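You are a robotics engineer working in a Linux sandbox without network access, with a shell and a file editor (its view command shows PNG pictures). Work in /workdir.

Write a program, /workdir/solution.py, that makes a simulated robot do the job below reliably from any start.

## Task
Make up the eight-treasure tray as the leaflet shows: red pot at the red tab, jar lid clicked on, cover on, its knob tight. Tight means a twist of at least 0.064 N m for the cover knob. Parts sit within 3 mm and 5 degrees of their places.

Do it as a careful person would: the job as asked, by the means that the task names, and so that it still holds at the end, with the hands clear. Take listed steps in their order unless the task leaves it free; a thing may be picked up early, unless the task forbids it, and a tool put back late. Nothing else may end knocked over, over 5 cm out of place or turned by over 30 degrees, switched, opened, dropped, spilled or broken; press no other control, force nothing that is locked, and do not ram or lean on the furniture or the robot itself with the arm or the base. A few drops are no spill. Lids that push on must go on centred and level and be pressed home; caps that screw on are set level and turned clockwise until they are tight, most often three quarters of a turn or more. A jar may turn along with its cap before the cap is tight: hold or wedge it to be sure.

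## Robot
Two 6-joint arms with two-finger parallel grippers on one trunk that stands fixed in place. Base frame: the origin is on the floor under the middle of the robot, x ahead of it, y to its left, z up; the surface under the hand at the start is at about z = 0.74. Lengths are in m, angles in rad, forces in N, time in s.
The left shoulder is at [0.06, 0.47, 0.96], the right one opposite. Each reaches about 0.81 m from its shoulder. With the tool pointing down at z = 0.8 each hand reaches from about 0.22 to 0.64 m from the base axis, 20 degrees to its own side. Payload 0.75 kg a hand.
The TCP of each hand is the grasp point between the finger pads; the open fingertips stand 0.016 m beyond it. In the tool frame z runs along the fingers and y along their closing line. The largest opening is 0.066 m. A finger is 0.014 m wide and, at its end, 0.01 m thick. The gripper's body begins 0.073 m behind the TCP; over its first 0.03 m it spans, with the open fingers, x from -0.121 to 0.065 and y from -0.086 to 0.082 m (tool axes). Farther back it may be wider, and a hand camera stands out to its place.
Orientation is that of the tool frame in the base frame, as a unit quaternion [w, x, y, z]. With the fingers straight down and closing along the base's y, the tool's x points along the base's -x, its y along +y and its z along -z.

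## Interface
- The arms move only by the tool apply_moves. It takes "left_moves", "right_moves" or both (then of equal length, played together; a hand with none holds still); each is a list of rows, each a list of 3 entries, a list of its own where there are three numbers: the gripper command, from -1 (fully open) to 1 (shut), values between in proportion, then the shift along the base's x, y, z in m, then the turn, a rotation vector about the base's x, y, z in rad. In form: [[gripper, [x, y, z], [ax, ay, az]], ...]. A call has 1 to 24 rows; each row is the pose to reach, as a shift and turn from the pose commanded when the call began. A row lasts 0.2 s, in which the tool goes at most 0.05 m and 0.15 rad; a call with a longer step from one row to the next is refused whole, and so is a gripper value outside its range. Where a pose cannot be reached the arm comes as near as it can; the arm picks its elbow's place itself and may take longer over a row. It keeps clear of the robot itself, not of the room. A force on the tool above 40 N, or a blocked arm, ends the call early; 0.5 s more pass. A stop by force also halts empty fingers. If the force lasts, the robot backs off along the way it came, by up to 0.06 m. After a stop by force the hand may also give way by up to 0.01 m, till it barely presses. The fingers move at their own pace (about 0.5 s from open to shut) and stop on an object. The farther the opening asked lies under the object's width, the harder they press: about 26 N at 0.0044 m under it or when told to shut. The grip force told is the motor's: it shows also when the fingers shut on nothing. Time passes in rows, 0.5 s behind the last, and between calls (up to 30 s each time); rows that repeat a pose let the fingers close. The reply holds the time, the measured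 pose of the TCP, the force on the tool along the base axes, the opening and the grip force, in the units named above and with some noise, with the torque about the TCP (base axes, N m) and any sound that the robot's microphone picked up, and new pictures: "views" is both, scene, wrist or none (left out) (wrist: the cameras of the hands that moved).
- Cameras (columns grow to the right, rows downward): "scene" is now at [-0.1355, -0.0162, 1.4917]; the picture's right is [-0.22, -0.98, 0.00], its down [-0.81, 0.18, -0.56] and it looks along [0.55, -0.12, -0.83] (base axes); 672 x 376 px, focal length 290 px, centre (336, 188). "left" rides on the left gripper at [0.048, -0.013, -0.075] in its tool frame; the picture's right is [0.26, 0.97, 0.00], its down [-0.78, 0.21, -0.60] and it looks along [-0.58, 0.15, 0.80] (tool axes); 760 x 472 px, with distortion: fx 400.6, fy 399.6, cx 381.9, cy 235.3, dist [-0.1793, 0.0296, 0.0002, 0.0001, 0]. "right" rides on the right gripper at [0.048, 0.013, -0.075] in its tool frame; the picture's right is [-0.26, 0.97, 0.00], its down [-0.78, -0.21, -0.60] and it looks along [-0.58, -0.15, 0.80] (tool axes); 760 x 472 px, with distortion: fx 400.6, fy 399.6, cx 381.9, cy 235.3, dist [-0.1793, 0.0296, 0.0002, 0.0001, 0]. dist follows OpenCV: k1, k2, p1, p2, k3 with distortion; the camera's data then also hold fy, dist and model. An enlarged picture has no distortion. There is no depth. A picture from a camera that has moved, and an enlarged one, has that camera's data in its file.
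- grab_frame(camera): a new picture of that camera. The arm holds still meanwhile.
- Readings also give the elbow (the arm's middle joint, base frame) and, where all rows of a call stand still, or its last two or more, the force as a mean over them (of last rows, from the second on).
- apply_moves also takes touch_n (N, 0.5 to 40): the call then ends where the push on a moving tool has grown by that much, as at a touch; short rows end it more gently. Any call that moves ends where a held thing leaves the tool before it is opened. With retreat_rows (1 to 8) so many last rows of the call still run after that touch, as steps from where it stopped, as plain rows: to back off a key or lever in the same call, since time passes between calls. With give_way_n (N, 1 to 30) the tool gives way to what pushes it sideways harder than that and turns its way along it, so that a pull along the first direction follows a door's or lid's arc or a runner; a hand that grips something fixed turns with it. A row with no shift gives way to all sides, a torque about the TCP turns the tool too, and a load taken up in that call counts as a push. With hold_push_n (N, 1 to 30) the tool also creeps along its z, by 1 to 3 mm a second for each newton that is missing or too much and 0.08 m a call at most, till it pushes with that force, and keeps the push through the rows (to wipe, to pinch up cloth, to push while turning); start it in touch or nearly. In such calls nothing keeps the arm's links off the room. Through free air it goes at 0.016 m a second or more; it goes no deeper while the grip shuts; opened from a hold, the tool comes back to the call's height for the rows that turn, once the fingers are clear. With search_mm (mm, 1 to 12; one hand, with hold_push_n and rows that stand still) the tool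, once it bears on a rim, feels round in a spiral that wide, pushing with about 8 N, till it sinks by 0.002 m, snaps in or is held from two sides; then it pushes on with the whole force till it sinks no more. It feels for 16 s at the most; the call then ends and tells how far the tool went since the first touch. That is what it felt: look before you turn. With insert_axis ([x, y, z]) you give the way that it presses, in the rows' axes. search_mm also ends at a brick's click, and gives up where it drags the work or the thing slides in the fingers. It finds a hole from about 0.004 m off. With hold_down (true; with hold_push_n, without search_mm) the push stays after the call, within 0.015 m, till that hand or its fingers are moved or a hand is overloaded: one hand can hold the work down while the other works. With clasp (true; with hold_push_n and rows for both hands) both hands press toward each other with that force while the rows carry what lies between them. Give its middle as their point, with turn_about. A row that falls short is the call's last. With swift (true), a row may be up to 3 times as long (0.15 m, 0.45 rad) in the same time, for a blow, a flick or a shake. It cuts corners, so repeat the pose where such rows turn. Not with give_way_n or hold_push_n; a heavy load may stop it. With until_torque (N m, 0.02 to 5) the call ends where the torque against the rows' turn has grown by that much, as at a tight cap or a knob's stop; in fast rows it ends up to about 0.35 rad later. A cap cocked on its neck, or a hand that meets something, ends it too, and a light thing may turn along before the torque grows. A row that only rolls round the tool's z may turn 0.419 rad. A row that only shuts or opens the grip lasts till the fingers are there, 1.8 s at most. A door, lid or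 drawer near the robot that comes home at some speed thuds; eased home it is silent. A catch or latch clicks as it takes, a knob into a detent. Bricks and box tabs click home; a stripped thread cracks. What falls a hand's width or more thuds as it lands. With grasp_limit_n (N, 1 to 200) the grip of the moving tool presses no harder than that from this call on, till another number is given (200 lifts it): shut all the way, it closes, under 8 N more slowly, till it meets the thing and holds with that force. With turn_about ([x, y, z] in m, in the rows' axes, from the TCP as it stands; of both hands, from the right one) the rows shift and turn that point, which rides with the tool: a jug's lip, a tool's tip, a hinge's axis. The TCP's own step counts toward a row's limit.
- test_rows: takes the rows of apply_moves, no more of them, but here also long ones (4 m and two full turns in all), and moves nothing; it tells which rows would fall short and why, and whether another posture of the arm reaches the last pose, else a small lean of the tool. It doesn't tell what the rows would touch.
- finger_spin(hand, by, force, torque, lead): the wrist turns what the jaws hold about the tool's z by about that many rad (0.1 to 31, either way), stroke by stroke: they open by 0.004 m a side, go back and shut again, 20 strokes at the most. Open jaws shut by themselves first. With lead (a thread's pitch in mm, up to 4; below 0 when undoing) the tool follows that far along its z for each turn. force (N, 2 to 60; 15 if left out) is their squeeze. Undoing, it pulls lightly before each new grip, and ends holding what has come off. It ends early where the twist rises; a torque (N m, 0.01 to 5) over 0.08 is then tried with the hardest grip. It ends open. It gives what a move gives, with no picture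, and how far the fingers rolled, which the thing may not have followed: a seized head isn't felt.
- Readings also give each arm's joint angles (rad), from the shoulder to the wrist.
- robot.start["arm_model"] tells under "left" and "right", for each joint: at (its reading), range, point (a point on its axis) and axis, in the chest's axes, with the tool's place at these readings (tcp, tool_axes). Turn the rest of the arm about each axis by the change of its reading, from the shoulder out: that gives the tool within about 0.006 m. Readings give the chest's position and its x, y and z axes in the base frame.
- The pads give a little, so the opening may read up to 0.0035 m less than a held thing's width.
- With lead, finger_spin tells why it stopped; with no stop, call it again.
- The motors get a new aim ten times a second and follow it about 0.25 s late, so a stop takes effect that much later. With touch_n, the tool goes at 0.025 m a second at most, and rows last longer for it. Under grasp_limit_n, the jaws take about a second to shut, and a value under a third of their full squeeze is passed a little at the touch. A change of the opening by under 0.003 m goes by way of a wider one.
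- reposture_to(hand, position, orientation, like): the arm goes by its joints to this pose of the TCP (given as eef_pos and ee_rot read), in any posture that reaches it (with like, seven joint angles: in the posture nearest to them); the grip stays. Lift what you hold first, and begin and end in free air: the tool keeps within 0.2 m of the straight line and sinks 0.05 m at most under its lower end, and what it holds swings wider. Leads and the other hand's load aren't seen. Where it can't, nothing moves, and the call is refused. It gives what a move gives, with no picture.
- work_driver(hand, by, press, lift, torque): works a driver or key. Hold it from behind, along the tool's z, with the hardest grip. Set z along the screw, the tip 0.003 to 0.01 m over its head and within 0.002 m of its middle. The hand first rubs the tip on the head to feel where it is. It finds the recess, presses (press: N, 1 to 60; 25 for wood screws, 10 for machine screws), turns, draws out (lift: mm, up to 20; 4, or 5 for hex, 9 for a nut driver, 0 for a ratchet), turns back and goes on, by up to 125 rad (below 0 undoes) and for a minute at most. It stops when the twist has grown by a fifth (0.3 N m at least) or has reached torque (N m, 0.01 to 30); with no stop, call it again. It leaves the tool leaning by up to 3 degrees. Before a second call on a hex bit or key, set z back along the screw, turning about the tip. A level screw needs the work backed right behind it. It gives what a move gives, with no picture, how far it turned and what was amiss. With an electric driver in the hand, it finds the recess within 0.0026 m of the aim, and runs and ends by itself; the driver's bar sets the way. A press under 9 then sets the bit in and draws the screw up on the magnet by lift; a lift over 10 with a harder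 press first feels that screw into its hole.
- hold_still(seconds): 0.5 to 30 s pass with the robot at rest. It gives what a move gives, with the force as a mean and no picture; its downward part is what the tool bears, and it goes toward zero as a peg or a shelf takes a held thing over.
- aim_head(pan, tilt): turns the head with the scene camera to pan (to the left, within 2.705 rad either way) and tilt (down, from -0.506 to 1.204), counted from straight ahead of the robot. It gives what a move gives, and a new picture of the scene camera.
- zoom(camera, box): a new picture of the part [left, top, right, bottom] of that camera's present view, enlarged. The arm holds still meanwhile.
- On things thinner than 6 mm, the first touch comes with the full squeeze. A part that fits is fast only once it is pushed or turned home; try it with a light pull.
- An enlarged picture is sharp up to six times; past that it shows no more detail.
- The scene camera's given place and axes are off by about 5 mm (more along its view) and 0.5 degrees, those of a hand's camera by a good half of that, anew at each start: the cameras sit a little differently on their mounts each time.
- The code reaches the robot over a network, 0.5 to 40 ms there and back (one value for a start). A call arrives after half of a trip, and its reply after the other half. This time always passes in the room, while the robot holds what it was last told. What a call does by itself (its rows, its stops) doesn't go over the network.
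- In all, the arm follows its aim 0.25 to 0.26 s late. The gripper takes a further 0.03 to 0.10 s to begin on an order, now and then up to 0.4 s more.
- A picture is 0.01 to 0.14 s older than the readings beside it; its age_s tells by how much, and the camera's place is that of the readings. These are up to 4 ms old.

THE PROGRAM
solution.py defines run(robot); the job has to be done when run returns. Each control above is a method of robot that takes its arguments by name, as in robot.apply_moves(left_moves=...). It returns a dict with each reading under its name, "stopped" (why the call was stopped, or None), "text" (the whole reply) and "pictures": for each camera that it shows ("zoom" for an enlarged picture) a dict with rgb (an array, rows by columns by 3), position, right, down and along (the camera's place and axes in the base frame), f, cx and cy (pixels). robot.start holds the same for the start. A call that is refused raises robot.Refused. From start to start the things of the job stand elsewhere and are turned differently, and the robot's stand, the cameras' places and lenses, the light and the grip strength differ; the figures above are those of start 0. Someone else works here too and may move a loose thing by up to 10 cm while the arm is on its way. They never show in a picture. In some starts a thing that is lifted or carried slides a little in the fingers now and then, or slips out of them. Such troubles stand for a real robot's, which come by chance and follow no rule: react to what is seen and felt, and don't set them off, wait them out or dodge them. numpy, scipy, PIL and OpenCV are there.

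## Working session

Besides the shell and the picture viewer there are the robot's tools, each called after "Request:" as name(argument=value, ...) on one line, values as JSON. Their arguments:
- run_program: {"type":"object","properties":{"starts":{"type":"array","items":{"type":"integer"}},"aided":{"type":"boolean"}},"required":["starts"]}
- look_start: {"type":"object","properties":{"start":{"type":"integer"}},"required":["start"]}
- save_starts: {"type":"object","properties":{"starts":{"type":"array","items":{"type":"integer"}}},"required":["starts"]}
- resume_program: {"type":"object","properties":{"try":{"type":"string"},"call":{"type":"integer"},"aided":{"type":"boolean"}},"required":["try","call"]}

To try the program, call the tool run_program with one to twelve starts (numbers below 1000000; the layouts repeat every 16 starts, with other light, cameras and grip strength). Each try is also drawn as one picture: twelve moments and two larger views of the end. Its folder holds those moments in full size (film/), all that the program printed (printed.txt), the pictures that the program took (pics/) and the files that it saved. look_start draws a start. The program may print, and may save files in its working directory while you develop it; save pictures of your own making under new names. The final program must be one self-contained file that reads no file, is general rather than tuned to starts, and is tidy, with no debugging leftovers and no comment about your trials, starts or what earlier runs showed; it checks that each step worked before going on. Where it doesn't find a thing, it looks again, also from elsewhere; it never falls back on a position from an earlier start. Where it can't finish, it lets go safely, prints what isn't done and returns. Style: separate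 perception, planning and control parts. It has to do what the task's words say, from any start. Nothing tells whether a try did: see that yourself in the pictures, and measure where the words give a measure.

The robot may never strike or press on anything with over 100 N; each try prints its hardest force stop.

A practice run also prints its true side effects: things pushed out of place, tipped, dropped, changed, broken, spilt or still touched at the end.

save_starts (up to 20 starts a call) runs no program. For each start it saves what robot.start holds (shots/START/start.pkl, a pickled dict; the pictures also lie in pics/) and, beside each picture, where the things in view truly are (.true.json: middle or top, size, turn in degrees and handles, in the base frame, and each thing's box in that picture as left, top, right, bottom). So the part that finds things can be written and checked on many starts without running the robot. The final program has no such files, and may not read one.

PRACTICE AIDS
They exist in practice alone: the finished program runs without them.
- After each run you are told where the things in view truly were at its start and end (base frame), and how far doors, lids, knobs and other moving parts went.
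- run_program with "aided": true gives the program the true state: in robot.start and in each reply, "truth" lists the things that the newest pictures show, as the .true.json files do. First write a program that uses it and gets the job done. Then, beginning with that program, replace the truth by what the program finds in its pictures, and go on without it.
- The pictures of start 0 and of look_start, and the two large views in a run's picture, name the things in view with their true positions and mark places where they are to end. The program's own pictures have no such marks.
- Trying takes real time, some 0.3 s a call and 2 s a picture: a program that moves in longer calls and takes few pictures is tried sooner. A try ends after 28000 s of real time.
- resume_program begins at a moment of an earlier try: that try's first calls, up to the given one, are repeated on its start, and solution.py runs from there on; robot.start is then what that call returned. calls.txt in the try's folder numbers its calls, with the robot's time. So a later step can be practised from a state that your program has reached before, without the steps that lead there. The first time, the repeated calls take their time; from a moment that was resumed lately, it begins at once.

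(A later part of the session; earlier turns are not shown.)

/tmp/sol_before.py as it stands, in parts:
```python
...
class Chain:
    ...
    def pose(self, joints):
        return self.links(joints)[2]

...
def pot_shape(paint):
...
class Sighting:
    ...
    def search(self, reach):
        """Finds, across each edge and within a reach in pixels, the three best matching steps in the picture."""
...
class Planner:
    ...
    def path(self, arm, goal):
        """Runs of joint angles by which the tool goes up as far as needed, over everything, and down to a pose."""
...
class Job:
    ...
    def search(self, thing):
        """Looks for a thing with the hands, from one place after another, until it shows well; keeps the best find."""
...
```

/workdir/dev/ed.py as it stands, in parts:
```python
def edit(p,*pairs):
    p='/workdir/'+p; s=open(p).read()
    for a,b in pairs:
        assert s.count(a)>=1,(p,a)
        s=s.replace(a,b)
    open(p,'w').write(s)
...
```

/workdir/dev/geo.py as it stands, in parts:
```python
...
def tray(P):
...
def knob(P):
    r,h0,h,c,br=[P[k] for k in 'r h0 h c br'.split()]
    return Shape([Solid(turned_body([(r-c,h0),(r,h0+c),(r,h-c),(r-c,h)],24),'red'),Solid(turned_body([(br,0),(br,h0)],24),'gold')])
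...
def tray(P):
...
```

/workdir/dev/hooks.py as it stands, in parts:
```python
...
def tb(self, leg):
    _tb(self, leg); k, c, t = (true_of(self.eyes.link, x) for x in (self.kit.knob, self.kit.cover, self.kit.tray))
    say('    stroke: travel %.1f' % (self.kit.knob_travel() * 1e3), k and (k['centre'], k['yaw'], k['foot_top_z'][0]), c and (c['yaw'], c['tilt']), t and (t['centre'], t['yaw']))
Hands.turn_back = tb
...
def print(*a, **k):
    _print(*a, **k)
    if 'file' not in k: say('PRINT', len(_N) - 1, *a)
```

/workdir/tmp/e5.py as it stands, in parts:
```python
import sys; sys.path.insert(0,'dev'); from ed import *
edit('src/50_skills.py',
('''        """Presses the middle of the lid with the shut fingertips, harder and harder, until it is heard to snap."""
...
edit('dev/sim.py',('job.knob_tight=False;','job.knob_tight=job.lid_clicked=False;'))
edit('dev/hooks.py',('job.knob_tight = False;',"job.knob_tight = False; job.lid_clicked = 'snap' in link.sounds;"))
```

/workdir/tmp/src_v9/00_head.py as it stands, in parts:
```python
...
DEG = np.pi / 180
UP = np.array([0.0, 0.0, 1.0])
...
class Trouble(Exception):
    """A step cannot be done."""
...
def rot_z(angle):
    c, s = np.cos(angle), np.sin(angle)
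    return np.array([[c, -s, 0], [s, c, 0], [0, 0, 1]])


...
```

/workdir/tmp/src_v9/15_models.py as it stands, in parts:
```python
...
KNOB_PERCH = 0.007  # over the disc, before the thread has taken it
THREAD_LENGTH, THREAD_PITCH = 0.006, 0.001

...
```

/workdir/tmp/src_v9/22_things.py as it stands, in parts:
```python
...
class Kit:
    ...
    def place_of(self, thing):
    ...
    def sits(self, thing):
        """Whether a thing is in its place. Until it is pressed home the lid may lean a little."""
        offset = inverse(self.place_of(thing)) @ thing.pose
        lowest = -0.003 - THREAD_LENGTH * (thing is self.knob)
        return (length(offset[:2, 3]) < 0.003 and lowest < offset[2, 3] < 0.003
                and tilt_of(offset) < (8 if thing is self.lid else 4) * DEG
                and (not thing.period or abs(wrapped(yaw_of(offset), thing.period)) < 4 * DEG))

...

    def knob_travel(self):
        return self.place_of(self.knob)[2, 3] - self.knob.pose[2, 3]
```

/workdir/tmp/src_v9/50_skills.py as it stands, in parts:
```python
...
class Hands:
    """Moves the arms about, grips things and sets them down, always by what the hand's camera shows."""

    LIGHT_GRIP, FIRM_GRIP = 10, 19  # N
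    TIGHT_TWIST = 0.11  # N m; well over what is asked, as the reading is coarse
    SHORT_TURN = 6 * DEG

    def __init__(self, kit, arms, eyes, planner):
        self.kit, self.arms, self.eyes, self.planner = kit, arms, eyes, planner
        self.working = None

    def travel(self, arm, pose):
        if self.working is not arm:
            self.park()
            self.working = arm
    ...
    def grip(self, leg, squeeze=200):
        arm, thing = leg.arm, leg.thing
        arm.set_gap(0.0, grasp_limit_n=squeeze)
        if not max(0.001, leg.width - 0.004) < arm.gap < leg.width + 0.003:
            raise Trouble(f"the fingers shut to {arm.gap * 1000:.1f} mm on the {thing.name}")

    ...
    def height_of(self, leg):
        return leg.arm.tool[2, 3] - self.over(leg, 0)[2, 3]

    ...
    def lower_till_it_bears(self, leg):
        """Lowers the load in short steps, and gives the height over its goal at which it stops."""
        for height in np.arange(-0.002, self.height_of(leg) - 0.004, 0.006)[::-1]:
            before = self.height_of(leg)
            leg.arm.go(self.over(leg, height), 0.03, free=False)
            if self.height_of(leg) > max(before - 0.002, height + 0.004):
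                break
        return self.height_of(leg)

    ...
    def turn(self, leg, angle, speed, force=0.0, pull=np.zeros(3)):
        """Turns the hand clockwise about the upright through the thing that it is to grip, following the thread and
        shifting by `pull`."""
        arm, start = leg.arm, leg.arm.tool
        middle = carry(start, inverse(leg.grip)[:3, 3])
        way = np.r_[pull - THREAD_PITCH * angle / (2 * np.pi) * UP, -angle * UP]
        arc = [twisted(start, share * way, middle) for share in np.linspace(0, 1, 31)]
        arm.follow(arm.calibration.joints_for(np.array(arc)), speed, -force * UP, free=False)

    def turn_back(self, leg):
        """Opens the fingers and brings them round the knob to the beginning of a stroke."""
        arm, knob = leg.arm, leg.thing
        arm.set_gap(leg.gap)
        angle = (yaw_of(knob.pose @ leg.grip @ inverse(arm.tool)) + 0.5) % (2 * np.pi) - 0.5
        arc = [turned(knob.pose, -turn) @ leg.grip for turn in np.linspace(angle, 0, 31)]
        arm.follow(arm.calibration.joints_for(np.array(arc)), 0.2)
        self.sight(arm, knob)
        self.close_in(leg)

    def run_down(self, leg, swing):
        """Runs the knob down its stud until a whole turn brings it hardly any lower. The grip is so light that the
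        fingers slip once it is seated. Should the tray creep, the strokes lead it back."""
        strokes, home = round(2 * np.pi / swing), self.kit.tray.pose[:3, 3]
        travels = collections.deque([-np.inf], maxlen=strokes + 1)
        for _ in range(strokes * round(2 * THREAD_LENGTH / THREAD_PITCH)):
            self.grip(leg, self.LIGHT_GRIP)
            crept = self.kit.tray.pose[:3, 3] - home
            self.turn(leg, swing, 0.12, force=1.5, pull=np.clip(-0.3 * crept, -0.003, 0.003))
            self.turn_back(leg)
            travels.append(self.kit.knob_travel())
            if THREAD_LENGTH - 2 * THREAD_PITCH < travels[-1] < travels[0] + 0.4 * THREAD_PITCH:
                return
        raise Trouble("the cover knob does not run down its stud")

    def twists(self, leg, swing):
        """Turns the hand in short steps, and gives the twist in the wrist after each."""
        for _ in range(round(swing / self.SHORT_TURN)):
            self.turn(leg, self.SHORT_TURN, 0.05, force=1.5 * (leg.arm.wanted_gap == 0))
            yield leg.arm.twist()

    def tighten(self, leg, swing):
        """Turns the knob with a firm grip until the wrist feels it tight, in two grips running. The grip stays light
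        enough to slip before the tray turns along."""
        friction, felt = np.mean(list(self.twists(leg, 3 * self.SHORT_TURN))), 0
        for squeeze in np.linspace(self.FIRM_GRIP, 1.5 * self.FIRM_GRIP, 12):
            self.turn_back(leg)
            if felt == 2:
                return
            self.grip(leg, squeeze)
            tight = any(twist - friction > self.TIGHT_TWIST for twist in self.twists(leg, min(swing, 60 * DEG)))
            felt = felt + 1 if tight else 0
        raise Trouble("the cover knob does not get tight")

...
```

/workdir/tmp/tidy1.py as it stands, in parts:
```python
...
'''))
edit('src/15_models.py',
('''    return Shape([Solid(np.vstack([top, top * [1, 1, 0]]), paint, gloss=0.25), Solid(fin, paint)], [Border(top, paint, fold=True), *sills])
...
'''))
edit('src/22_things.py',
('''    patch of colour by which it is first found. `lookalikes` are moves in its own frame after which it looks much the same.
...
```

```bash
cd /workdir && cp -r src tmp/src_v10 && python3 - <<'E'
import sys; sys.path.insert(0,'dev')
from ed import *
s=open('src/50_skills.py').read()
old=s[s.index("    def run_down(self"):s.index("    def twists(self")]
new='''    def run_down(self, leg, swing):
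        """Runs the knob down its stud to just short of its seat, where slipping fingers would drag the tray. The turns
        are counted, as the pictures tell only roughly how far the knob has followed. Should the tray creep, the strokes
        lead it back."""
        home = self.kit.tray.pose[:3, 3]
        for _ in range(round(2 * THREAD_TURNS * FULL_TURN / swing)):
            self.turns_left = max(self.turns_left, self.kit.turns_to_seat() - 2)
            angle = min(swing, self.turns_left * FULL_TURN - self.LAST_TURN)
            if angle < self.SHORT_TURN:
                return
            self.grip(leg, self.LIGHT_GRIP)
            self.turns_left -= angle / FULL_TURN
            crept = self.kit.tray.pose[:3, 3] - home
            self.turn(leg, angle, 0.12, force=1.5, pull=np.clip(-0.3 * crept, -0.003, 0.003))
            self.turn_back(leg)
        raise Trouble("the cover knob does not run down its stud")

'''
edit('src/50_skills.py',(old,new),
 ("    SHORT_TURN = 6 * DEG\n","    SHORT_TURN, LAST_TURN = 6 * DEG, 30 * DEG\n"),
 ("        self.working = None\n\n    def travel","        self.working, self.turns_left = None, THREAD_TURNS\n\n    def travel"),
 ("THREAD_PITCH * angle / (2 * np.pi) * UP","THREAD_PITCH * angle / FULL_TURN * UP"),
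 ("+ 0.5) % (2 * np.pi) - 0.5","+ 0.5) % FULL_TURN - 0.5"))
edit('src/15_models.py',("THREAD_LENGTH, THREAD_PITCH = 0.006, 0.001","THREAD_TURNS, THREAD_PITCH = 6, 0.001"))
edit('src/22_things.py',("-0.003 - THREAD_LENGTH * (thing is self.knob)","-0.003 - THREAD_TURNS * THREAD_PITCH * (thing is self.knob)"),
 ("    def knob_travel(self):\n        return self.place_of(self.knob)[2, 3] - self.knob.pose[2, 3]\n",
  "    def turns_to_seat(self):\n        \"\"\"How many turns the knob has still to go, by its height.\"\"\"\n        return THREAD_TURNS - (self.place_of(self.knob)[2, 3] - self.knob.pose[2, 3]) / THREAD_PITCH\n"))
edit('dev/hooks.py',("(self.kit.knob_travel() * 1e3)","(6 - self.kit.turns_to_seat())"))
E
grep -n "DEG =\|DEG," src/00_head.py; grep -n "2 \* np.pi" src/*.py | cut -c1-150; grep -n "THREAD_LENGTH\|knob_travel" src/*.py; cat dev/res.py; cat dev/mk.sh
```

```text
17:DEG = np.pi / 180
src/00_head.py:118:def wrapped(angle, period=2 * np.pi):
src/10_shapes.py:84:    angles = np.arange(count) * 2 * np.pi / count
src/22_things.py:61:        self.pinches = [(width, pose_of(handle.place + 0.006 * UP, rot_z(2 * np.pi * k / len(handle.widths))))
src/22_things.py:88:        self.pots = [Thing(f"{paint} pot", pot_shape(paint), 2 * np.pi, (paint, 0.07, 0.022),
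src/30_planner.py:142:        turns = np.arange(0, 2 * np.pi - 0.01, thing.period or self.AZIMUTHS[1])
src/40_arm.py:101:        marks = way[-1] * (shares - 0.1 * np.sin(2 * np.pi * shares))
import sys,base64,zlib
d,n=sys.argv[1:3]
open('/workdir/tmp/blob.py','w').write('\nRESUME_AT=%s\nSTOP_AT=%r\nBLOB=%r\n'%(n,(sys.argv[3:] or [None])[0],base64.b64encode(zlib.compress(open(f'/workdir/runs/{d}/state{n}.pkl','rb').read()))))
#!/bin/bash
cd /workdir; cat src/*.py "$@" > solution.py; python3 -m py_compile solution.py && echo built
```

```bash
cd /workdir && python3 - <<'E'
import sys; sys.path.insert(0,'dev')
from ed import *
edit('src/00_head.py',("DEG = np.pi / 180\n","DEG, FULL_TURN = np.pi / 180, 2 * np.pi\n"),("period=2 * np.pi","period=FULL_TURN"))
edit('src/10_shapes.py',("* 2 * np.pi / count","* FULL_TURN / count"))
edit('src/22_things.py',("rot_z(2 * np.pi * k","rot_z(FULL_TURN * k"),("pot_shape(paint), 2 * np.pi,","pot_shape(paint), FULL_TURN,"))
edit('src/30_planner.py',("np.arange(0, 2 * np.pi - 0.01","np.arange(0, FULL_TURN - 0.01"))
edit('src/40_arm.py',("np.sin(2 * np.pi * shares)","np.sin(FULL_TURN * shares)"))
E
diff -r tmp/src_v10 src | grep -c '^>' ; awk 'length>120' src/*.py; cat dev/xr.py; python3 dev/res.py 042_start283 439; dev/mk.sh dev/hooks.py tmp/blob.py dev/xr.py; for r in 042_start267 040_start229 031_start151 042_start270; do echo $r $(ls runs/$r/state*.pkl | xargs -n1 basename | sort -V | tail -2); done
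```

```text
27

class Enough(Exception): pass
def run(robot):
    job = load_state(robot, BLOB); bring = job.bring
    def stopping(thing):
        if thing.name == STOP_AT: raise Enough
        bring(thing)
    job.bring = stopping
    try: job.work()
    except Enough: pass
    print('left', [s.words for s in job.steps_left()][:2])
built
042_start267 state382.pkl state411.pkl
040_start229 state511.pkl state547.pkl
031_start151 state783.pkl state811.pkl
042_start270 state387.pkl state431.pkl
```

Request:
resume_program(try="042_start283", call=439, aided=true)

```text
start 283: the program ran to its end; ended at 1091 s after 318 calls; force stops 0; side effects: none; picture: runs/043_start283/film.png
truly, at the start (base frame, m): lacquer tray middle [0.505, -0.125, 0.755], turned -90.0 degrees; red snack pot middle [0.324, -0.223, 0.765], turned -95.0 degrees; teal snack pot middle [0.441, -0.349, 0.765], turned -72.0 degrees; orange snack pot middle [0.33, 0.246, 0.765], turned -161.0 degrees; purple snack pot middle [0.32, 0.005, 0.765], turned -90.0 degrees; yellow snack pot middle [0.565, -0.331, 0.765], turned -75.0 degrees; blue snack pot middle [0.322, -0.114, 0.765], turned -95.0 degrees; pink snack pot middle [0.326, -0.375, 0.765], turned -94.0 degrees; green snack pot middle [0.324, 0.121, 0.765], turned -85.0 degrees; seed jar middle [0.334, -0.48, 0.763], turned -111.0 degrees; tray cover middle [0.521, 0.15, 0.767], turned -90.0 degrees; jar lid middle [0.463, -0.478, 0.746], turned -164.0 degrees; cover knob middle [0.588, -0.463, 0.753], turned -97.0 degrees; cone shelf middle [0.331, -0.67, 0.757], turned -90.0 degrees; shelf rest middle [0.331, -0.67, 0.747], turned -90.0 degrees; label rail middle [0.428, -0.67, 0.771], turned -90.0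 degrees
truly, at the end (base frame, m): lacquer tray middle [0.504, -0.125, 0.755], turned -91.0 degrees; red snack pot middle [0.442, -0.125, 0.771], turned -90.0 degrees; teal snack pot middle [0.462, -0.175, 0.771], turned -46.0 degrees; orange snack pot middle [0.511, -0.197, 0.771], turned -1.0 degrees; purple snack pot middle [0.561, -0.177, 0.771], turned 45.0 degrees; yellow snack pot middle [0.583, -0.126, 0.771], turned 90.0 degrees; blue snack pot middle [0.562, -0.076, 0.771], turned 134.0 degrees; pink snack pot middle [0.512, -0.055, 0.771], turned 180.0 degrees; green snack pot middle [0.463, -0.075, 0.771], turned -135.0 degrees; seed jar middle [0.511, -0.126, 0.769], turned 168.0 degrees; tray cover middle [0.511, -0.126, 0.789], turned -46.0 degrees; jar lid middle [0.511, -0.126, 0.792], turned 166.0 degrees; cover knob middle [0.511, -0.126, 0.82], turned 98.0 degrees; express label middle [0.437, 0.48, 0.815], turned -90.0 degrees; gift box right wall top middle [0.314, 0.575, 0.741], turned to 0.0 degrees (shut 90.0, open 0.0); gift box right inner wall middle [0.314, 0.536, 0.741], turned to 0.0 degrees (shut 90.0, open 0.0)
truly, parts that move: gift box right wall top turns from 90 (shut) to 0 (open) degrees: 0 at the start, 0 to 0 on the way, 0 at the end; gift box right inner wall turns from 90 (shut) to 0 (open) degrees: 0 at the start, 0 to 0 on the way, 0 at the end; gift box right outer wall turns from 90 (shut) to 0 (open) degrees: -0 at the start, -0 to -0 on the way, -0 at the end
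Could not tighten the cover knob: the cover knob does not sit in its place.
Could not set the cover knob upright: no way found to pick up the cover knob.
Could not set the cover knob upright: no way found to pick up the cover knob.
left []
```

```bash
cd /workdir && cat > tmp/kl.sh <<'E'
grep -E "stroke|run_down|tighten|PRINT|  twist" $1/dev.txt | awk '/  twist/{printf "%s ", $2; t=1; next} {if(t){print ""; t=0}; print}' | sed -e 's/    stroke: travel//' -e 's/, 0.755//' | cut -c1-130 | tail -n ${2:-12}
E
grep -vE "settle|push|stroke:|twist" runs/043_start283/dev.txt | head -40 | cut -c1-210; sh tmp/kl.sh runs/043_start283 12
```

```text
strokes right swing 150
[439] reach cover knob right lean 5 
  look001 t=544 right corr [ 0.  -0.8 -0.4] [ 0.3  0.3 -0. ] sd [0.8 0.8 0.2] tra:7/43 red:84/91 tea:86/86 ora:14/14 pur:21/21 yel:117/117 blu:88/111 pin:52/79 gre:64/64 cov:171/243 AMISS ['cover knob'] 0.9s
  glance [] 0.4s
  look002 t=544 right corr [ 0.2 -0.1  0.1] [-0. -0.  0.] sd [1.  1.  0.2] tra:8/43 red:79/91 tea:86/87 ora:14/14 pur:20/21 yel:117/117 blu:91/112 pin:52/80 gre:64/64 cov:174/239 AMISS ['cover knob'] 4.1s
PRINT 443 Could not tighten the cover knob: the cover knob does not sit in its place.
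[443] get_clear 
  find 4 ['cover knob 0.86 [ 529.5 -119.8   67.2] [-75.4  66.3  74.1]'] 2.9s
[451] survey 5.3s
      cover knob est [ 530.4 -119.6   64.9] [-74.   68.   71.7] true ([0.525, -0.102, 0.819], 4.0, 90, [0.801, 0.838])
PRINT 451 Could not set the cover knob upright: no way found to pick up the cover knob.
[451] get_clear 
[455] survey 2.4s
PRINT 455 Could not set the cover knob upright: no way found to pick up the cover knob.
[455] get_clear 
[459] survey 2.4s
  look003 t=589 right corr [1.4 0.4 0.5] [-0.2 -0.2  0.3] sd [0.9 1.  0.2] tra:19/51 red:60/60 tea:138/138 ora:127/128 pur:129/130 yel:121/121 blu:64/93 pin:130/132 gre:83/83 cov:238/325  0.6s
  find 1 ['cover knob 0.81 [ 515.5 -117.1   81.6] [-71.3  67.9  72.8]'] 3.6s
[461] take 
[461] reach cover knob left lean -40 [290. 224.   0.] [  0.   0. 150.]
  look004 t=614 left corr [0.4 0.6 0.3] [-0.1 -0.1  0.1] sd [0.8 0.8 0.1] tra:138/184 red:257/276 tea:226/240 ora:228/235 pur:213/220 yel:222/230 blu:173/193 pin:127/128 gre:153/182 cov:741/858 kno:107/153  1.2
  glance [] 0.4s
    glare 0.08
    glare 0.10
    glare 0.06
  look005 t=619 left corr [ 0.1  0.2 -0.1] [ 0.1 -0.   0.1] sd [0.8 0.8 0.1] tra:123/164 red:174/186 tea:233/250 ora:229/234 pur:212/220 yel:134/143 blu:23/23 pin:84/84 gre:107/121 cov:645/747 kno:66/104  1.9s
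  look006 t=626 left corr [ 0.1 -0.  -0.2] [0. 0. 0.] sd [0.8 0.8 0.1] red:70/77 tea:66/78 ora:15/16 pur:45/51 yel:106/118 blu:52/82 pin:13/13 gre:26/36 cov:116/148 kno:30/32  0.6s
    take done gap 28.5 F [-2.3, 1.0, 0.6] 
      cover knob est [ 518.6 -114.7   79.1] [-71.   71.7  74.7] true ([0.526, -0.102, 0.82], 4.0, 90, [0.802, 0.838])
    glare 0.17
    glare 0.18
    glare 0.17
    glare 0.14
  look007 t=636 left corr [-0.  0.  0.] [0. 0. 0.] sd [2.4 2.3 2.1] kno:23/32  0.3s
  glance [] 0.2s
[496] let_go 
    glare 0.16
    glare 0.15
    glare 0.10
    glare 0.16
 5.9 ([0.514, -0.124, 0.821], 110.0, 0.808) (-46.0, 0) ([0.505, -0.124], -90.0)
 6.3 ([0.514, -0.124, 0.821], -40.0, 0.808) (-46.0, 0) ([0.505, -0.124], -90.0)
 6.7 ([0.514, -0.124, 0.82], 171.0, 0.807) (-46.0, 0) ([0.505, -0.124], -90.0)
 6.7 ([0.514, -0.124, 0.82], 141.0, 0.807) (-46.0, 0) ([0.505, -0.124], -90.0)
[665] tighten 
0.020 0.031 0.032 
 6.8 ([0.514, -0.124, 0.82], 141.0, 0.807) (-46.0, 0) ([0.505, -0.124], -90.0)
0.048 0.063 0.081 0.092 0.101 0.129 0.126 0.291 
 7.0 ([0.512, -0.126, 0.82], 98.0, 0.807) (-46.0, 0) ([0.504, -0.125], -90.0)
0.226 
 7.1 ([0.511, -0.126, 0.82], 98.0, 0.807) (-46.0, 0) ([0.504, -0.125], -91.0)
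PRINT 757 left []
```

```bash
cd /workdir && cat > tmp/ramp.py <<'E'
import glob,re,numpy as np
pts=[]; ends=[]
for f in sorted(glob.glob('runs/*/dev.txt')):
    t=open(f).read()
    if '] tighten' not in t or '  twist' not in t: continue
    seg=t[t.rindex('] tighten'):]
    rows=[];cur=[];yaw=None;ok=True
    for l in seg.split('\n'):
        if l.startswith('    twist'): cur.append(float(l.split()[1]))
        elif 'stroke:' in l:
            m=re.search(r'stroke: travel (\S+) \(\[.*?\], (\S+), .*\], (\S+)\)$',l)
            if not m: ok=False; break
            y=float(m.group(2))-float(m.group(3))
            rows.append((cur,0 if yaw is None else (yaw-y+90)%360-90)); cur=[]; yaw=y
    if not ok or len(rows)<2: continue
    fr=np.mean(rows[0][0]); left=sum(d for c,d in rows[1:])
    for c,d in rows[1:]:
        for k,v in enumerate(c): pts.append((left-min(d,6*(k+1)-1.5),v-fr))
        left-=d
P=np.array(pts)
for lo,hi in [(-9,1.5),(1.5,6),(6,12),(12,18),(18,24),(24,30),(30,36),(36,48),(48,60),(60,90),(90,600)]:
    v=P[(P[:,0]>lo)&(P[:,0]<=hi),1]
    print('%4s..%-4s n=%3d mean %.3f sd %.3f min %.3f max %.3f'%(lo,hi,len(v),v.mean(),v.std(),v.min(),v.max()))
E
python3 tmp/ramp.py
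```

```text
  -9..1.5  n= 78 mean 0.183 sd 0.090 min 0.006 max 0.398
 1.5..6    n=  5 mean -0.001 sd 0.032 min -0.053 max 0.033
   6..12   n= 12 mean 0.027 sd 0.063 min -0.134 max 0.101
  12..18   n= 12 mean -0.010 sd 0.074 min -0.156 max 0.073
  18..24   n= 13 mean -0.015 sd 0.073 min -0.184 max 0.073
  24..30   n= 12 mean -0.036 sd 0.065 min -0.139 max 0.054
  30..36   n= 12 mean -0.025 sd 0.050 min -0.118 max 0.035
  36..48   n= 25 mean -0.048 sd 0.050 min -0.134 max 0.020
  48..60   n= 22 mean -0.040 sd 0.042 min -0.111 max 0.042
  60..90   n= 50 mean -0.055 sd 0.058 min -0.190 max 0.033
  90..600  n=337 mean -0.054 sd 0.054 min -0.196 max 0.053
```

```bash
cd /workdir && python3 - <<'E'
import sys; sys.path.insert(0,'dev')
from ed import *
s=open('src/50_skills.py').read()
old=s[s.index('        """Turns the knob with a firm grip until'):s.index("        friction, felt =")]
edit('src/50_skills.py',(old,'''        """Turns the knob with a firm grip until the wrist feels it tight, in three grips running. The grip stays light
        enough to slip before the tray turns along."""
'''),("if felt == 2:","if felt == 3:"))
E
dev/mk.sh; awk 'length>120' solution.py; python3 tmp/unused.py; grep -c "development only" solution.py; cp -r src tmp/src_v11; cp solution.py tmp/solution_v11.py
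```

```text
built
local close_in self
local grip self
local turn self
undefined set()
0
```

Request:
run_program(starts=[299,302,303,308,311,316])

```text
start 299: the program ran to its end; ended at 894 s after 654 calls; force stops 0; side effects: none; picture: runs/044_start299/film.png
truly, at the start (base frame, m): lacquer tray middle [0.505, -0.125, 0.755], turned -90.0 degrees; red snack pot middle [0.324, -0.223, 0.765], turned -95.0 degrees; teal snack pot middle [0.441, -0.349, 0.765], turned -72.0 degrees; orange snack pot middle [0.33, 0.246, 0.765], turned -161.0 degrees; purple snack pot middle [0.32, 0.005, 0.765], turned -90.0 degrees; yellow snack pot middle [0.565, -0.331, 0.765], turned -75.0 degrees; blue snack pot middle [0.322, -0.114, 0.765], turned -95.0 degrees; pink snack pot middle [0.326, -0.375, 0.765], turned -94.0 degrees; green snack pot middle [0.324, 0.121, 0.765], turned -85.0 degrees; seed jar middle [0.334, -0.48, 0.763], turned -111.0 degrees; tray cover middle [0.521, 0.15, 0.767], turned -90.0 degrees; jar lid middle [0.463, -0.478, 0.746], turned -164.0 degrees; cover knob middle [0.588, -0.463, 0.753], turned -97.0 degrees; side board middle [0.47, -0.67, 0.795], turned -90.0 degrees; label rail middle [0.428, -0.67, 0.771], turned -90.0 degrees; cone shelf middle [0.331, -0.67, 0.757], turned -90.0 degrees
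truly, at the end (base frame, m): lacquer tray middle [0.506, -0.124, 0.755], turned -91.0 degrees; red snack pot middle [0.444, -0.123, 0.771], turned -91.0 degrees; teal snack pot middle [0.463, -0.173, 0.771], turned -46.0 degrees; orange snack pot middle [0.513, -0.195, 0.771], turned -1.0 degrees; purple snack pot middle [0.563, -0.176, 0.771], turned 44.0 degrees; yellow snack pot middle [0.585, -0.125, 0.771], turned 89.0 degrees; blue snack pot middle [0.565, -0.075, 0.771], turned 134.0 degrees; pink snack pot middle [0.515, -0.054, 0.771], turned 180.0 degrees; green snack pot middle [0.465, -0.073, 0.771], turned -135.0 degrees; seed jar middle [0.513, -0.125, 0.769], turned 174.0 degrees; tray cover middle [0.514, -0.124, 0.789], turned -47.0 degrees; jar lid middle [0.513, -0.125, 0.792], turned -180.0 degrees; cover knob middle [0.514, -0.124, 0.82], turned -98.0 degrees; express label middle [0.437, 0.48, 0.815], turned -90.0 degrees; gift box right wall top middle [0.314, 0.575, 0.741], turned to 0.0 degrees (shut 90.0, open 0.0); gift box right inner wall middle [0.314, 0.536, 0.741], turned to 0.0 degrees (shut 90.0, open 0.0)
truly, parts that move: gift box right wall top turns from 90 (shut) to 0 (open) degrees: 0 at the start, 0 to 0 on the way, 0 at the end; gift box right inner wall turns from 90 (shut) to 0 (open) degrees: 0 at the start, 0 to 0 on the way, 0 at the end
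Planning anew: the yellow pot has been moved.
The tray is made up and its knob is tight.

start 302: the program ran to its end; ended at 880 s after 648 calls; force stops 0; side effects: none; picture: runs/044_start302/film.png
truly, at the start (base frame, m): lacquer tray middle [0.505, -0.125, 0.755], turned -90.0 degrees; red snack pot middle [0.314, -0.234, 0.765], turned -87.0 degrees; teal snack pot middle [0.432, -0.343, 0.765], turned -93.0 degrees; orange snack pot middle [0.345, 0.284, 0.765], turned 179.0 degrees; purple snack pot middle [0.314, -0.012, 0.765], turned -91.0 degrees; yellow snack pot middle [0.579, -0.32, 0.765], turned -174.0 degrees; blue snack pot middle [0.325, -0.119, 0.765], turned -97.0 degrees; pink snack pot middle [0.327, -0.35, 0.765], turned -87.0 degrees; green snack pot middle [0.313, 0.141, 0.765], turned -91.0 degrees; seed jar middle [0.356, -0.461, 0.763], turned -92.0 degrees; tray cover middle [0.521, 0.15, 0.767], turned -90.0 degrees; jar lid middle [0.504, -0.462, 0.746], turned 162.0 degrees; cover knob middle [0.658, -0.475, 0.753], turned -163.0 degrees; side board middle [0.47, -0.67, 0.795], turned -90.0 degrees; label rail middle [0.428, -0.67, 0.771], turned -90.0 degrees; cone shelf middle [0.331, -0.67, 0.757], turned -90.0 degrees
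truly, at the end (base frame, m): lacquer tray middle [0.505, -0.125, 0.755], turned -91.0 degrees; red snack pot middle [0.443, -0.123, 0.771], turned -91.0 degrees; teal snack pot middle [0.463, -0.174, 0.771], turned -46.0 degrees; orange snack pot middle [0.511, -0.196, 0.771], turned -1.0 degrees; purple snack pot middle [0.562, -0.176, 0.771], turned 44.0 degrees; yellow snack pot middle [0.584, -0.126, 0.771], turned 89.0 degrees; blue snack pot middle [0.564, -0.076, 0.771], turned 134.0 degrees; pink snack pot middle [0.515, -0.054, 0.771], turned 179.0 degrees; green snack pot middle [0.464, -0.074, 0.771], turned -135.0 degrees; seed jar middle [0.513, -0.125, 0.769], turned -91.0 degrees; tray cover middle [0.513, -0.125, 0.789], turned 178.0 degrees; jar lid middle [0.513, -0.125, 0.792], turned 160.0 degrees; cover knob middle [0.513, -0.125, 0.82], turned -166.0 degrees; express label middle [0.437, 0.48, 0.815], turned -90.0 degrees; gift box right wall top middle [0.314, 0.575, 0.741], turned to 0.0 degrees (shut 90.0, open 0.0); gift box right inner wall middle [0.314, 0.536, 0.741], turned to 0.0 degrees (shut 90.0, open 0.0)
truly, parts that move: gift box right wall top turns from 90 (shut) to 0 (open) degrees: 0 at the start, 0 to 0 on the way, 0 at the end; gift box right inner wall turns from 90 (shut) to 0 (open) degrees: 0 at the start, 0 to 0 on the way, 0 at the end
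Planning anew: the red pot has been moved.
The tray is made up and its knob is tight.

start 303: the program ran to its end; ended at 1084 s after 780 calls; force stops 0; side effects: none; picture: runs/044_start303/film.png
truly, at the start (base frame, m): lacquer tray middle [0.555, -0.125, 0.755], turned -90.0 degrees; red snack pot middle [0.34, -0.216, 0.765], turned -177.0 degrees; teal snack pot middle [0.507, -0.345, 0.765], turned -127.0 degrees; orange snack pot middle [0.367, 0.262, 0.765], turned 156.0 degrees; purple snack pot middle [0.374, -0.002, 0.765], turned -91.0 degrees; yellow snack pot middle [0.643, -0.34, 0.765], turned 96.0 degrees; blue snack pot middle [0.381, -0.107, 0.765], turned -94.0 degrees; pink snack pot middle [0.369, -0.371, 0.765], turned 13.0 degrees; green snack pot middle [0.37, 0.109, 0.765], turned -84.0 degrees; seed jar middle [0.366, -0.476, 0.763], turned 151.0 degrees; tray cover middle [0.558, 0.154, 0.767], turned -93.0 degrees; jar lid middle [0.533, -0.463, 0.746], turned 169.0 degrees; cover knob middle [0.716, -0.478, 0.753], turned -65.0 degrees
truly, at the end (base frame, m): lacquer tray middle [0.555, -0.125, 0.755], turned -91.0 degrees; red snack pot middle [0.494, -0.124, 0.771], turned -91.0 degrees; teal snack pot middle [0.513, -0.173, 0.771], turned -46.0 degrees; orange snack pot middle [0.563, -0.195, 0.771], turned -1.0 degrees; purple snack pot middle [0.613, -0.175, 0.771], turned 44.0 degrees; yellow snack pot middle [0.635, -0.125, 0.771], turned 89.0 degrees; blue snack pot middle [0.615, -0.076, 0.771], turned 134.0 degrees; pink snack pot middle [0.565, -0.054, 0.771], turned 179.0 degrees; green snack pot middle [0.515, -0.074, 0.771], turned -136.0 degrees; seed jar middle [0.563, -0.124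, 0.769], turned 91.0 degrees; tray cover middle [0.564, -0.125, 0.789], turned -92.0 degrees; jar lid middle [0.563, -0.124, 0.792], turned 171.0 degrees; cover knob middle [0.564, -0.125, 0.82], turned -3.0 degrees; express label middle [0.487, 0.48, 0.815], turned -90.0 degrees; gift box right inner wall middle [0.364, 0.536, 0.741], turned to 0.0 degrees (shut 90.0, open 0.0); gift box right wall top middle [0.364, 0.575, 0.741], turned to 0.0 degrees (shut 90.0, open 0.0)
truly, parts that move: gift box right inner wall turns from 90 (shut) to 0 (open) degrees: 0 at the start, 0 to 0 on the way, 0 at the end; gift box right wall top turns from 90 (shut) to 0 (open) degrees: 0 at the start, 0 to 0 on the way, 0 at the end; gift box right outer wall turns from 90 (shut) to 0 (open) degrees: -0 at the start, -0 to -0 on the way, -0 at the end
Could not put the pink pot in its place: the right arm was stopped: stopped in row 2 (right hand): the held thing left the tool; the commanded pose is now the measured one.
Could not put the cover in its place: something is in the way of the cover.
Could not clear the hands: no free spot for the cover.
Could not clear the hands: no free spot for the cover.
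Could not clear the hands: no free spot for the cover.
The tray is made up and its knob is tight.

start 308: the program ran to its end; ended at 1432 s after 1019 calls; force stops 0; side effects: none; picture: runs/044_start308/film.png
truly, at the start (base frame, m): lacquer tray middle [0.605, 0.075, 0.755], turned -90.0 degrees; red snack pot middle [0.395, -0.039, 0.765], turned 25.0 degrees; teal snack pot middle [0.558, -0.129, 0.765], turned -73.0 degrees; orange snack pot middle [0.42, 0.423, 0.765], turned -171.0 degrees; purple snack pot middle [0.419, 0.195, 0.765], turned -94.0 degrees; yellow snack pot middle [0.681, -0.153, 0.765], turned -71.0 degrees; blue snack pot middle [0.424, 0.078, 0.765], turned -99.0 degrees; pink snack pot middle [0.393, -0.232, 0.765], turned 21.0 degrees; green snack pot middle [0.429, 0.304, 0.765], turned -92.0 degrees; seed jar middle [0.498, -0.238, 0.763], turned -157.0 degrees; tray cover middle [0.613, 0.336, 0.767], turned -91.0 degrees; jar lid middle [0.615, -0.275, 0.746], turned -89.0 degrees; cover knob middle [0.708, -0.261, 0.753], turned 36.0 degrees; toothpick pot middle [0.426, -0.83, 0.769], turned -90.0 degrees; cone shelf middle [0.431, -0.47, 0.757], turned -90.0 degrees; shelf rest middle [0.431, -0.47, 0.747], turned -90.0 degrees
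truly, at the end (base frame, m): lacquer tray middle [0.568, 0.097, 0.755], turned -90.0 degrees; red snack pot middle [0.507, 0.096, 0.771], turned -90.0 degrees; teal snack pot middle [0.527, 0.047, 0.771], turned -44.0 degrees; orange snack pot middle [0.578, 0.026, 0.771], turned 0.0 degrees; purple snack pot middle [0.626, 0.047, 0.771], turned 45.0 degrees; yellow snack pot middle [0.648, 0.097, 0.771], turned 90.0 degrees; blue snack pot middle [0.626, 0.148, 0.771], turned 135.0 degrees; pink snack pot middle [0.577, 0.167, 0.771], turned -180.0 degrees; green snack pot middle [0.526, 0.146, 0.771], turned -135.0 degrees; seed jar middle [0.577, 0.097, 0.769], turned -96.0 degrees; tray cover middle [0.577, 0.097, 0.789], turned -136.0 degrees; jar lid middle [0.577, 0.097, 0.792], turned -19.0 degrees; cover knob middle [0.577, 0.097, 0.82], turned 29.0 degrees; cone shelf middle [0.431, -0.47, 0.757], turned -90.0 degrees; shelf rest middle [0.431, -0.47, 0.747], turned -90.0 degrees; express label middle [0.537, 0.68, 0.815], turned -90.0 degrees
truly, parts that move: gift box right inner wall turns from 90 (shut) to 0 (open) degrees: 0 at the start, 0 to 0 on the way, 0 at the end; gift box right wall top turns from 90 (shut) to 0 (open) degrees: 0 at the start, 0 to 0 on the way, 0 at the end
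Could not put the red pot in its place: the right arm was stopped: stopped in row 3 (right hand): the held thing left the tool; the commanded pose is now the measured one.
Could not put the orange pot in its place: the left arm was stopped: stopped in row 3 (left hand): the held thing left the tool; the commanded pose is now the measured one.
Could not put the cover in its place: the left arm was stopped: stopped in row 3 (left hand): the held thing left the tool; the commanded pose is now the measured one.
The tray is made up and its knob is tight.

start 311: the program ran to its end; ended at 1223 s after 878 calls; force stops 0; side effects: none; picture: runs/044_start311/film.png
truly, at the start (base frame, m): lacquer tray middle [0.555, 0.025, 0.755], turned -90.0 degrees; red snack pot middle [0.365, -0.081, 0.765], turned -89.0 degrees; teal snack pot middle [0.495, -0.159, 0.765], turned -4.0 degrees; orange snack pot middle [0.335, 0.416, 0.765], turned 81.0 degrees; purple snack pot middle [0.38, 0.146, 0.765], turned -92.0 degrees; yellow snack pot middle [0.621, -0.191, 0.765], turned 127.0 degrees; blue snack pot middle [0.361, 0.034, 0.765], turned -91.0 degrees; pink snack pot middle [0.388, -0.191, 0.765], turned -91.0 degrees; green snack pot middle [0.365, 0.266, 0.765], turned -84.0 degrees; seed jar middle [0.405, -0.285, 0.763], turned -15.0 degrees; tray cover middle [0.555, 0.283, 0.767], turned -90.0 degrees; jar lid middle [0.525, -0.3, 0.746], turned -173.0 degrees; cover knob middle [0.666, -0.411, 0.753], turned -140.0 degrees; leaflet middle [0.795, 0.06, 0.873], turned -89.0 degrees
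truly, at the end (base frame, m): lacquer tray middle [0.528, 0.059, 0.755], turned -91.0 degrees; red snack pot middle [0.467, 0.059, 0.771], turned -91.0 degrees; teal snack pot middle [0.486, 0.01, 0.771], turned -45.0 degrees; orange snack pot middle [0.536, -0.011, 0.771], turned -1.0 degrees; purple snack pot middle [0.586, 0.008, 0.771], turned 45.0 degrees; yellow snack pot middle [0.607, 0.059, 0.771], turned 89.0 degrees; blue snack pot middle [0.587, 0.109, 0.771], turned 134.0 degrees; pink snack pot middle [0.538, 0.129, 0.771], turned 179.0 degrees; green snack pot middle [0.487, 0.108, 0.771], turned -136.0 degrees; seed jar middle [0.536, 0.059, 0.769], turned -156.0 degrees; tray cover middle [0.536, 0.059, 0.789], turned -92.0 degrees; jar lid middle [0.536, 0.059, 0.792], turned -82.0 degrees; cover knob middle [0.536, 0.059, 0.82], turned -8.0 degrees; cone shelf middle [0.381, -0.52, 0.757], turned -90.0 degrees; express label middle [0.487, 0.63, 0.815], turned -90.0 degrees; shelf rest middle [0.381, -0.52, 0.747], turned -90.0 degrees
truly, parts that move: gift box right inner wall turns from 90 (shut) to 0 (open) degrees: 0 at the start, 0 to 0 on the way, 0 at the end; gift box right wall top turns from 90 (shut) to 0 (open) degrees: 0 at the start, 0 to 0 on the way, 0 at the end
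Planning anew: the yellow pot has been moved.
The tray is made up and its knob is tight.

start 316: the program ran to its end; ended at 1166 s after 805 calls; force stops 0; side effects: none; picture: runs/044_start316/film.png
truly, at the start (base frame, m): lacquer tray middle [0.505, -0.025, 0.755], turned -90.0 degrees; red snack pot middle [0.33, -0.128, 0.765], turned -87.0 degrees; teal snack pot middle [0.437, -0.243, 0.765], turned -83.0 degrees; orange snack pot middle [0.325, 0.392, 0.765], turned -110.0 degrees; purple snack pot middle [0.323, 0.094, 0.765], turned -89.0 degrees; yellow snack pot middle [0.541, -0.268, 0.765], turned -99.0 degrees; blue snack pot middle [0.325, -0.016, 0.765], turned -85.0 degrees; pink snack pot middle [0.333, -0.262, 0.765], turned -90.0 degrees; green snack pot middle [0.31, 0.232, 0.765], turned -97.0 degrees; seed jar middle [0.37, -0.368, 0.763], turned 44.0 degrees; tray cover middle [0.513, 0.244, 0.767], turned -89.0 degrees; jar lid middle [0.471, -0.373, 0.746], turned 164.0 degrees; cover knob middle [0.587, -0.37, 0.753], turned -40.0 degrees; leaflet middle [0.748, -0.005, 0.873], turned -90.0 degrees
truly, at the end (base frame, m): lacquer tray middle [0.505, -0.027, 0.755], turned -91.0 degrees; red snack pot middle [0.444, -0.025, 0.771], turned -91.0 degrees; teal snack pot middle [0.463, -0.076, 0.771], turned -46.0 degrees; orange snack pot middle [0.512, -0.097, 0.771], turned -2.0 degrees; purple snack pot middle [0.563, -0.078, 0.771], turned 44.0 degrees; yellow snack pot middle [0.584, -0.028, 0.771], turned 88.0 degrees; blue snack pot middle [0.565, 0.023, 0.771], turned 134.0 degrees; pink snack pot middle [0.516, 0.044, 0.771], turned 179.0 degrees; green snack pot middle [0.465, 0.024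, 0.771], turned -137.0 degrees; seed jar middle [0.514, -0.027, 0.769], turned -31.0 degrees; tray cover middle [0.514, -0.027, 0.789], turned 178.0 degrees; jar lid middle [0.514, -0.027, 0.792], turned -18.0 degrees; cover knob middle [0.514, -0.027, 0.82], turned 36.0 degrees; express label middle [0.437, 0.58, 0.815], turned -90.0 degrees; cone shelf middle [0.331, -0.57, 0.757], turned -90.0 degrees; shelf rest middle [0.331, -0.57, 0.747], turned -90.0 degrees
truly, parts that move: gift box right inner wall turns from 90 (shut) to 0 (open) degrees: 0 at the start, 0 to 0 on the way, 0 at the end; gift box right wall top turns from 90 (shut) to 0 (open) degrees: 0 at the start, 0 to 0 on the way, 0 at the end
The tray is made up and its knob is tight.
```

```bash
cd /workdir && cat > tmp/steps.py <<'E'
import sys
for d in sys.argv[1:]:
    L=[l.split()[-1] for l in open(f'{d}/calls.txt')]
    i=L.index('hold_still')
    out=[];n=0
    for c in L[i:]:
        if c=='hold_still': n+=1
        elif c=='grab_frame' and n: out.append(n//5); n=0
    print(d,out)
E
python3 tmp/steps.py runs/044_*; awk 'NR>=395 && NR<=500 {printf "%s:%s:%s ", $1,int($2),substr($4,1,4)}' runs/044_start303/calls.txt; echo; grep -n "def refuge" -A22 src/30_planner.py; grep -n "def give_up" -A5 src/30_planner.py
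```

```text
runs/044_start299 [3, 7, 1, 1]
runs/044_start302 [3, 6, 1, 1]
runs/044_start303 [3, 7, 1, 1]
runs/044_start308 [3, 7, 1, 1]
runs/044_start311 [3, 8, 1, 3]
runs/044_start316 [3, 6, 1, 1]
395:471:appl 396:472:appl 397:474:appl 398:476:appl 399:477:appl 400:478:appl 401:478:grab 402:479:zoom 403:485:appl 404:489:appl 405:489:grab 406:490:zoom 407:492:appl 408:492:grab 409:493:appl 410:494:appl 411:494:appl 412:495:appl 413:497:appl 414:498:appl 415:498:grab 416:499:appl 417:501:appl 418:502:appl 419:503:appl 420:503:grab 421:504:zoom 422:505:appl 423:506:appl 424:507:repo 425:508:appl 426:509:repo 427:510:appl 428:511:repo 429:512:appl 430:513:appl 431:514:appl 432:515:appl 433:515:appl 434:516:appl 435:517:appl 436:518:appl 437:519:appl 438:520:appl 439:521:appl 440:523:appl 441:524:repo 442:529:appl 443:529:zoom 444:529:zoom 445:529:zoom 446:529:zoom 447:536:appl 448:538:appl 449:538:grab 450:538:zoom 451:538:zoom 452:545:appl 453:545:grab 454:546:appl 455:547:appl 456:548:appl 457:549:appl 458:550:appl 459:550:grab 460:551:appl 461:553:appl 462:556:appl 463:557:appl 464:557:grab 465:557:zoom 466:559:appl 467:559:grab 468:559:zoom 469:561:appl 470:562:appl 471:563:appl 472:565:appl 473:566:appl 474:567:appl 475:569:appl 476:570:appl 477:570:grab 478:570:zoom 479:577:appl 480:577:appl 481:578:appl 482:578:grab 483:578:zoom 484:580:appl 485:581:grab 486:582:appl 487:583:appl 488:584:appl 489:585:appl 490:587:appl 491:587:grab 492:588:appl 493:589:appl 494:593:appl 495:593:grab 496:593:zoom 497:595:appl 498:595:grab 499:595:zoom 500:597:appl 
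221:    def refuge(self, arm):
222-        """The leg that ends with an arm's load on a free spot near by."""
223-        thing, grip, site = arm.load, inverse(arm.hold), self.site_without(arm.load)
224-        for rest in [thing.upright, *thing.lying]:
225-            spots, room = self.resting_poses(thing, rest, site)
226-            costs = self.costs(arm, spots @ grip, thing.handle.gap_for(arm.gap), site) + room
227-            for _, index in cheapest(costs + 2 * np.linalg.norm(spots[:, :2, 3] - arm.tool[:2, 3], axis=1), 1):
228-                return Leg(thing, arm, grip, arm.gap, spots[index])
229-        raise Trouble(f"no free spot for the {thing.name}")
230-
231-    def resting_poses(self, thing, rest, site):
232-        """Some free poses of a thing that rests on the table in a given way, and the cost of the room in each."""
233-        places, room = self.spots(thing, rest, site)
234-        free = np.argwhere(np.isfinite(room))
235-        free = free[np.random.default_rng(0).permutation(len(free))[:1500]]
236-        poses = [standing(places[s], self.AZIMUTHS[y]) @ rest for s, y in free]
237-        return np.reshape(poses, (-1, 4, 4)), room[tuple(free.T)]
238-
239-    def spots(self, thing, rest, site, kept_free=None):
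240-        """New, free places for a thing that rests in a given way, and the cost of the room there in each azimuth."""
241-        free = ((self.bench > 0) & ~site.taken).astype(np.uint8)
242-        if kept_free is not None:
243-            Site.draw(free, kept_free, 0)
79:    def give_up(self, spot):
80-        Site.draw(self.bench, ring(0.04, 0, 12) + spot[:3, 3], 0)
81-
82-    def site_without(self, *things, **options):
83-        return Site(self.kit.others(*things), self.eyes.foreign, **options)
84-
```

View /workdir/runs/044_start303/film.png

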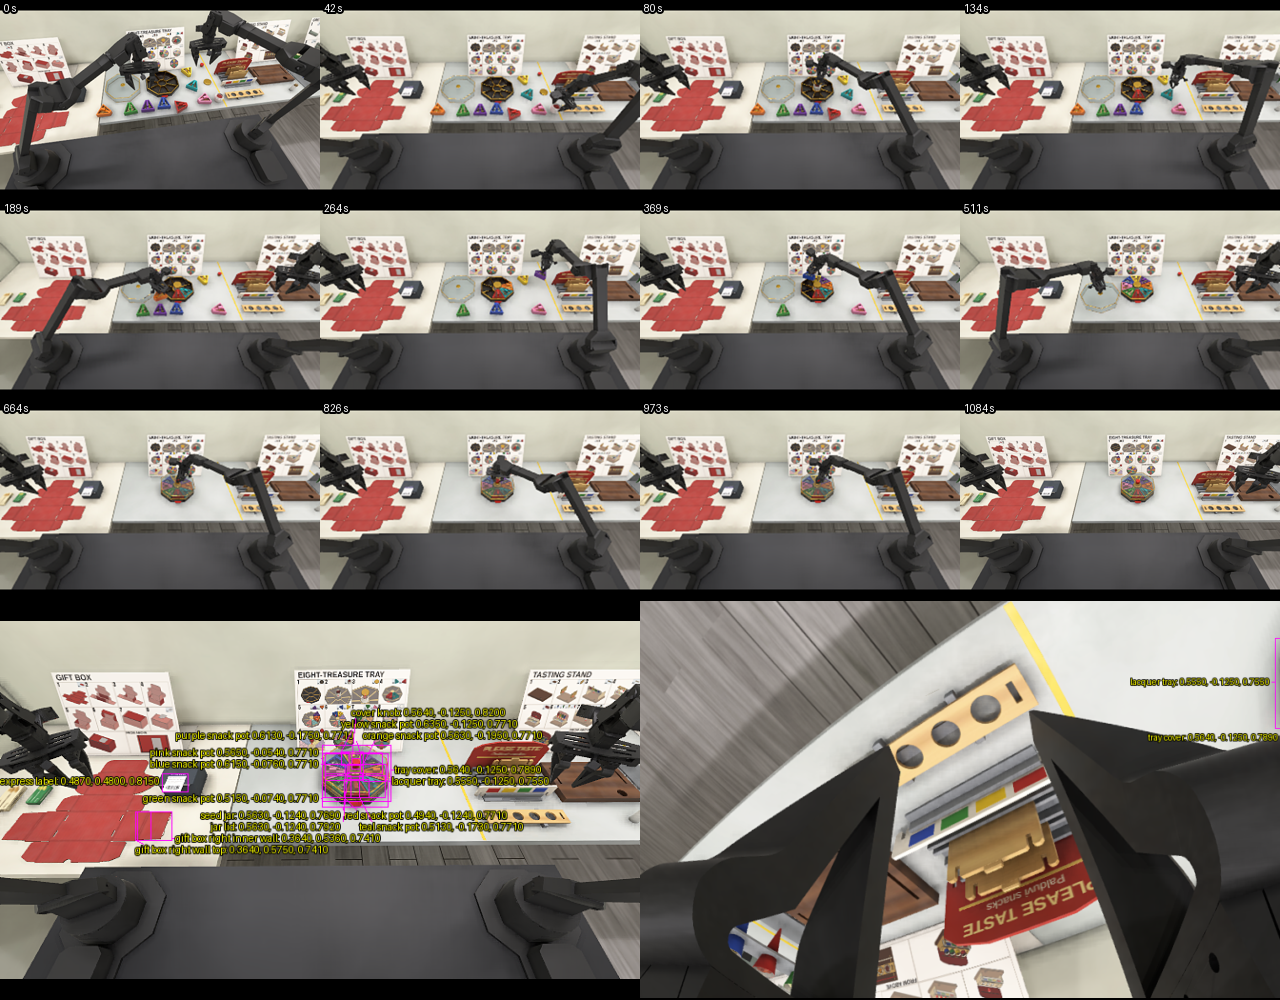

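```bash
cd /workdir && python3 - <<'E'
import sys; sys.path.insert(0,'dev')
from ed import *
edit('src/50_skills.py',("np.arange(-0.002, self.height_of(leg) - 0.004, 0.006)","np.arange(-0.002, self.height_of(leg) - 0.008, 0.006)"))
E
grep -n "lower_till_it_bears" src/*.py; dev/mk.sh; diff solution.py tmp/solution_v11.py; cp -r src tmp/src_v12; cp solution.py tmp/solution_v12.py
```

```text
src/50_skills.py:158:        if self.lower_till_it_bears(leg) > 0.025:
src/50_skills.py:163:    def lower_till_it_bears(self, leg):
src/50_skills.py:323:                self.lower_till_it_bears(leg)
built
2108c2108
<         for height in np.arange(-0.002, self.height_of(leg) - 0.008, 0.006)[::-1]:
---
>         for height in np.arange(-0.002, self.height_of(leg) - 0.004, 0.006)[::-1]:
```

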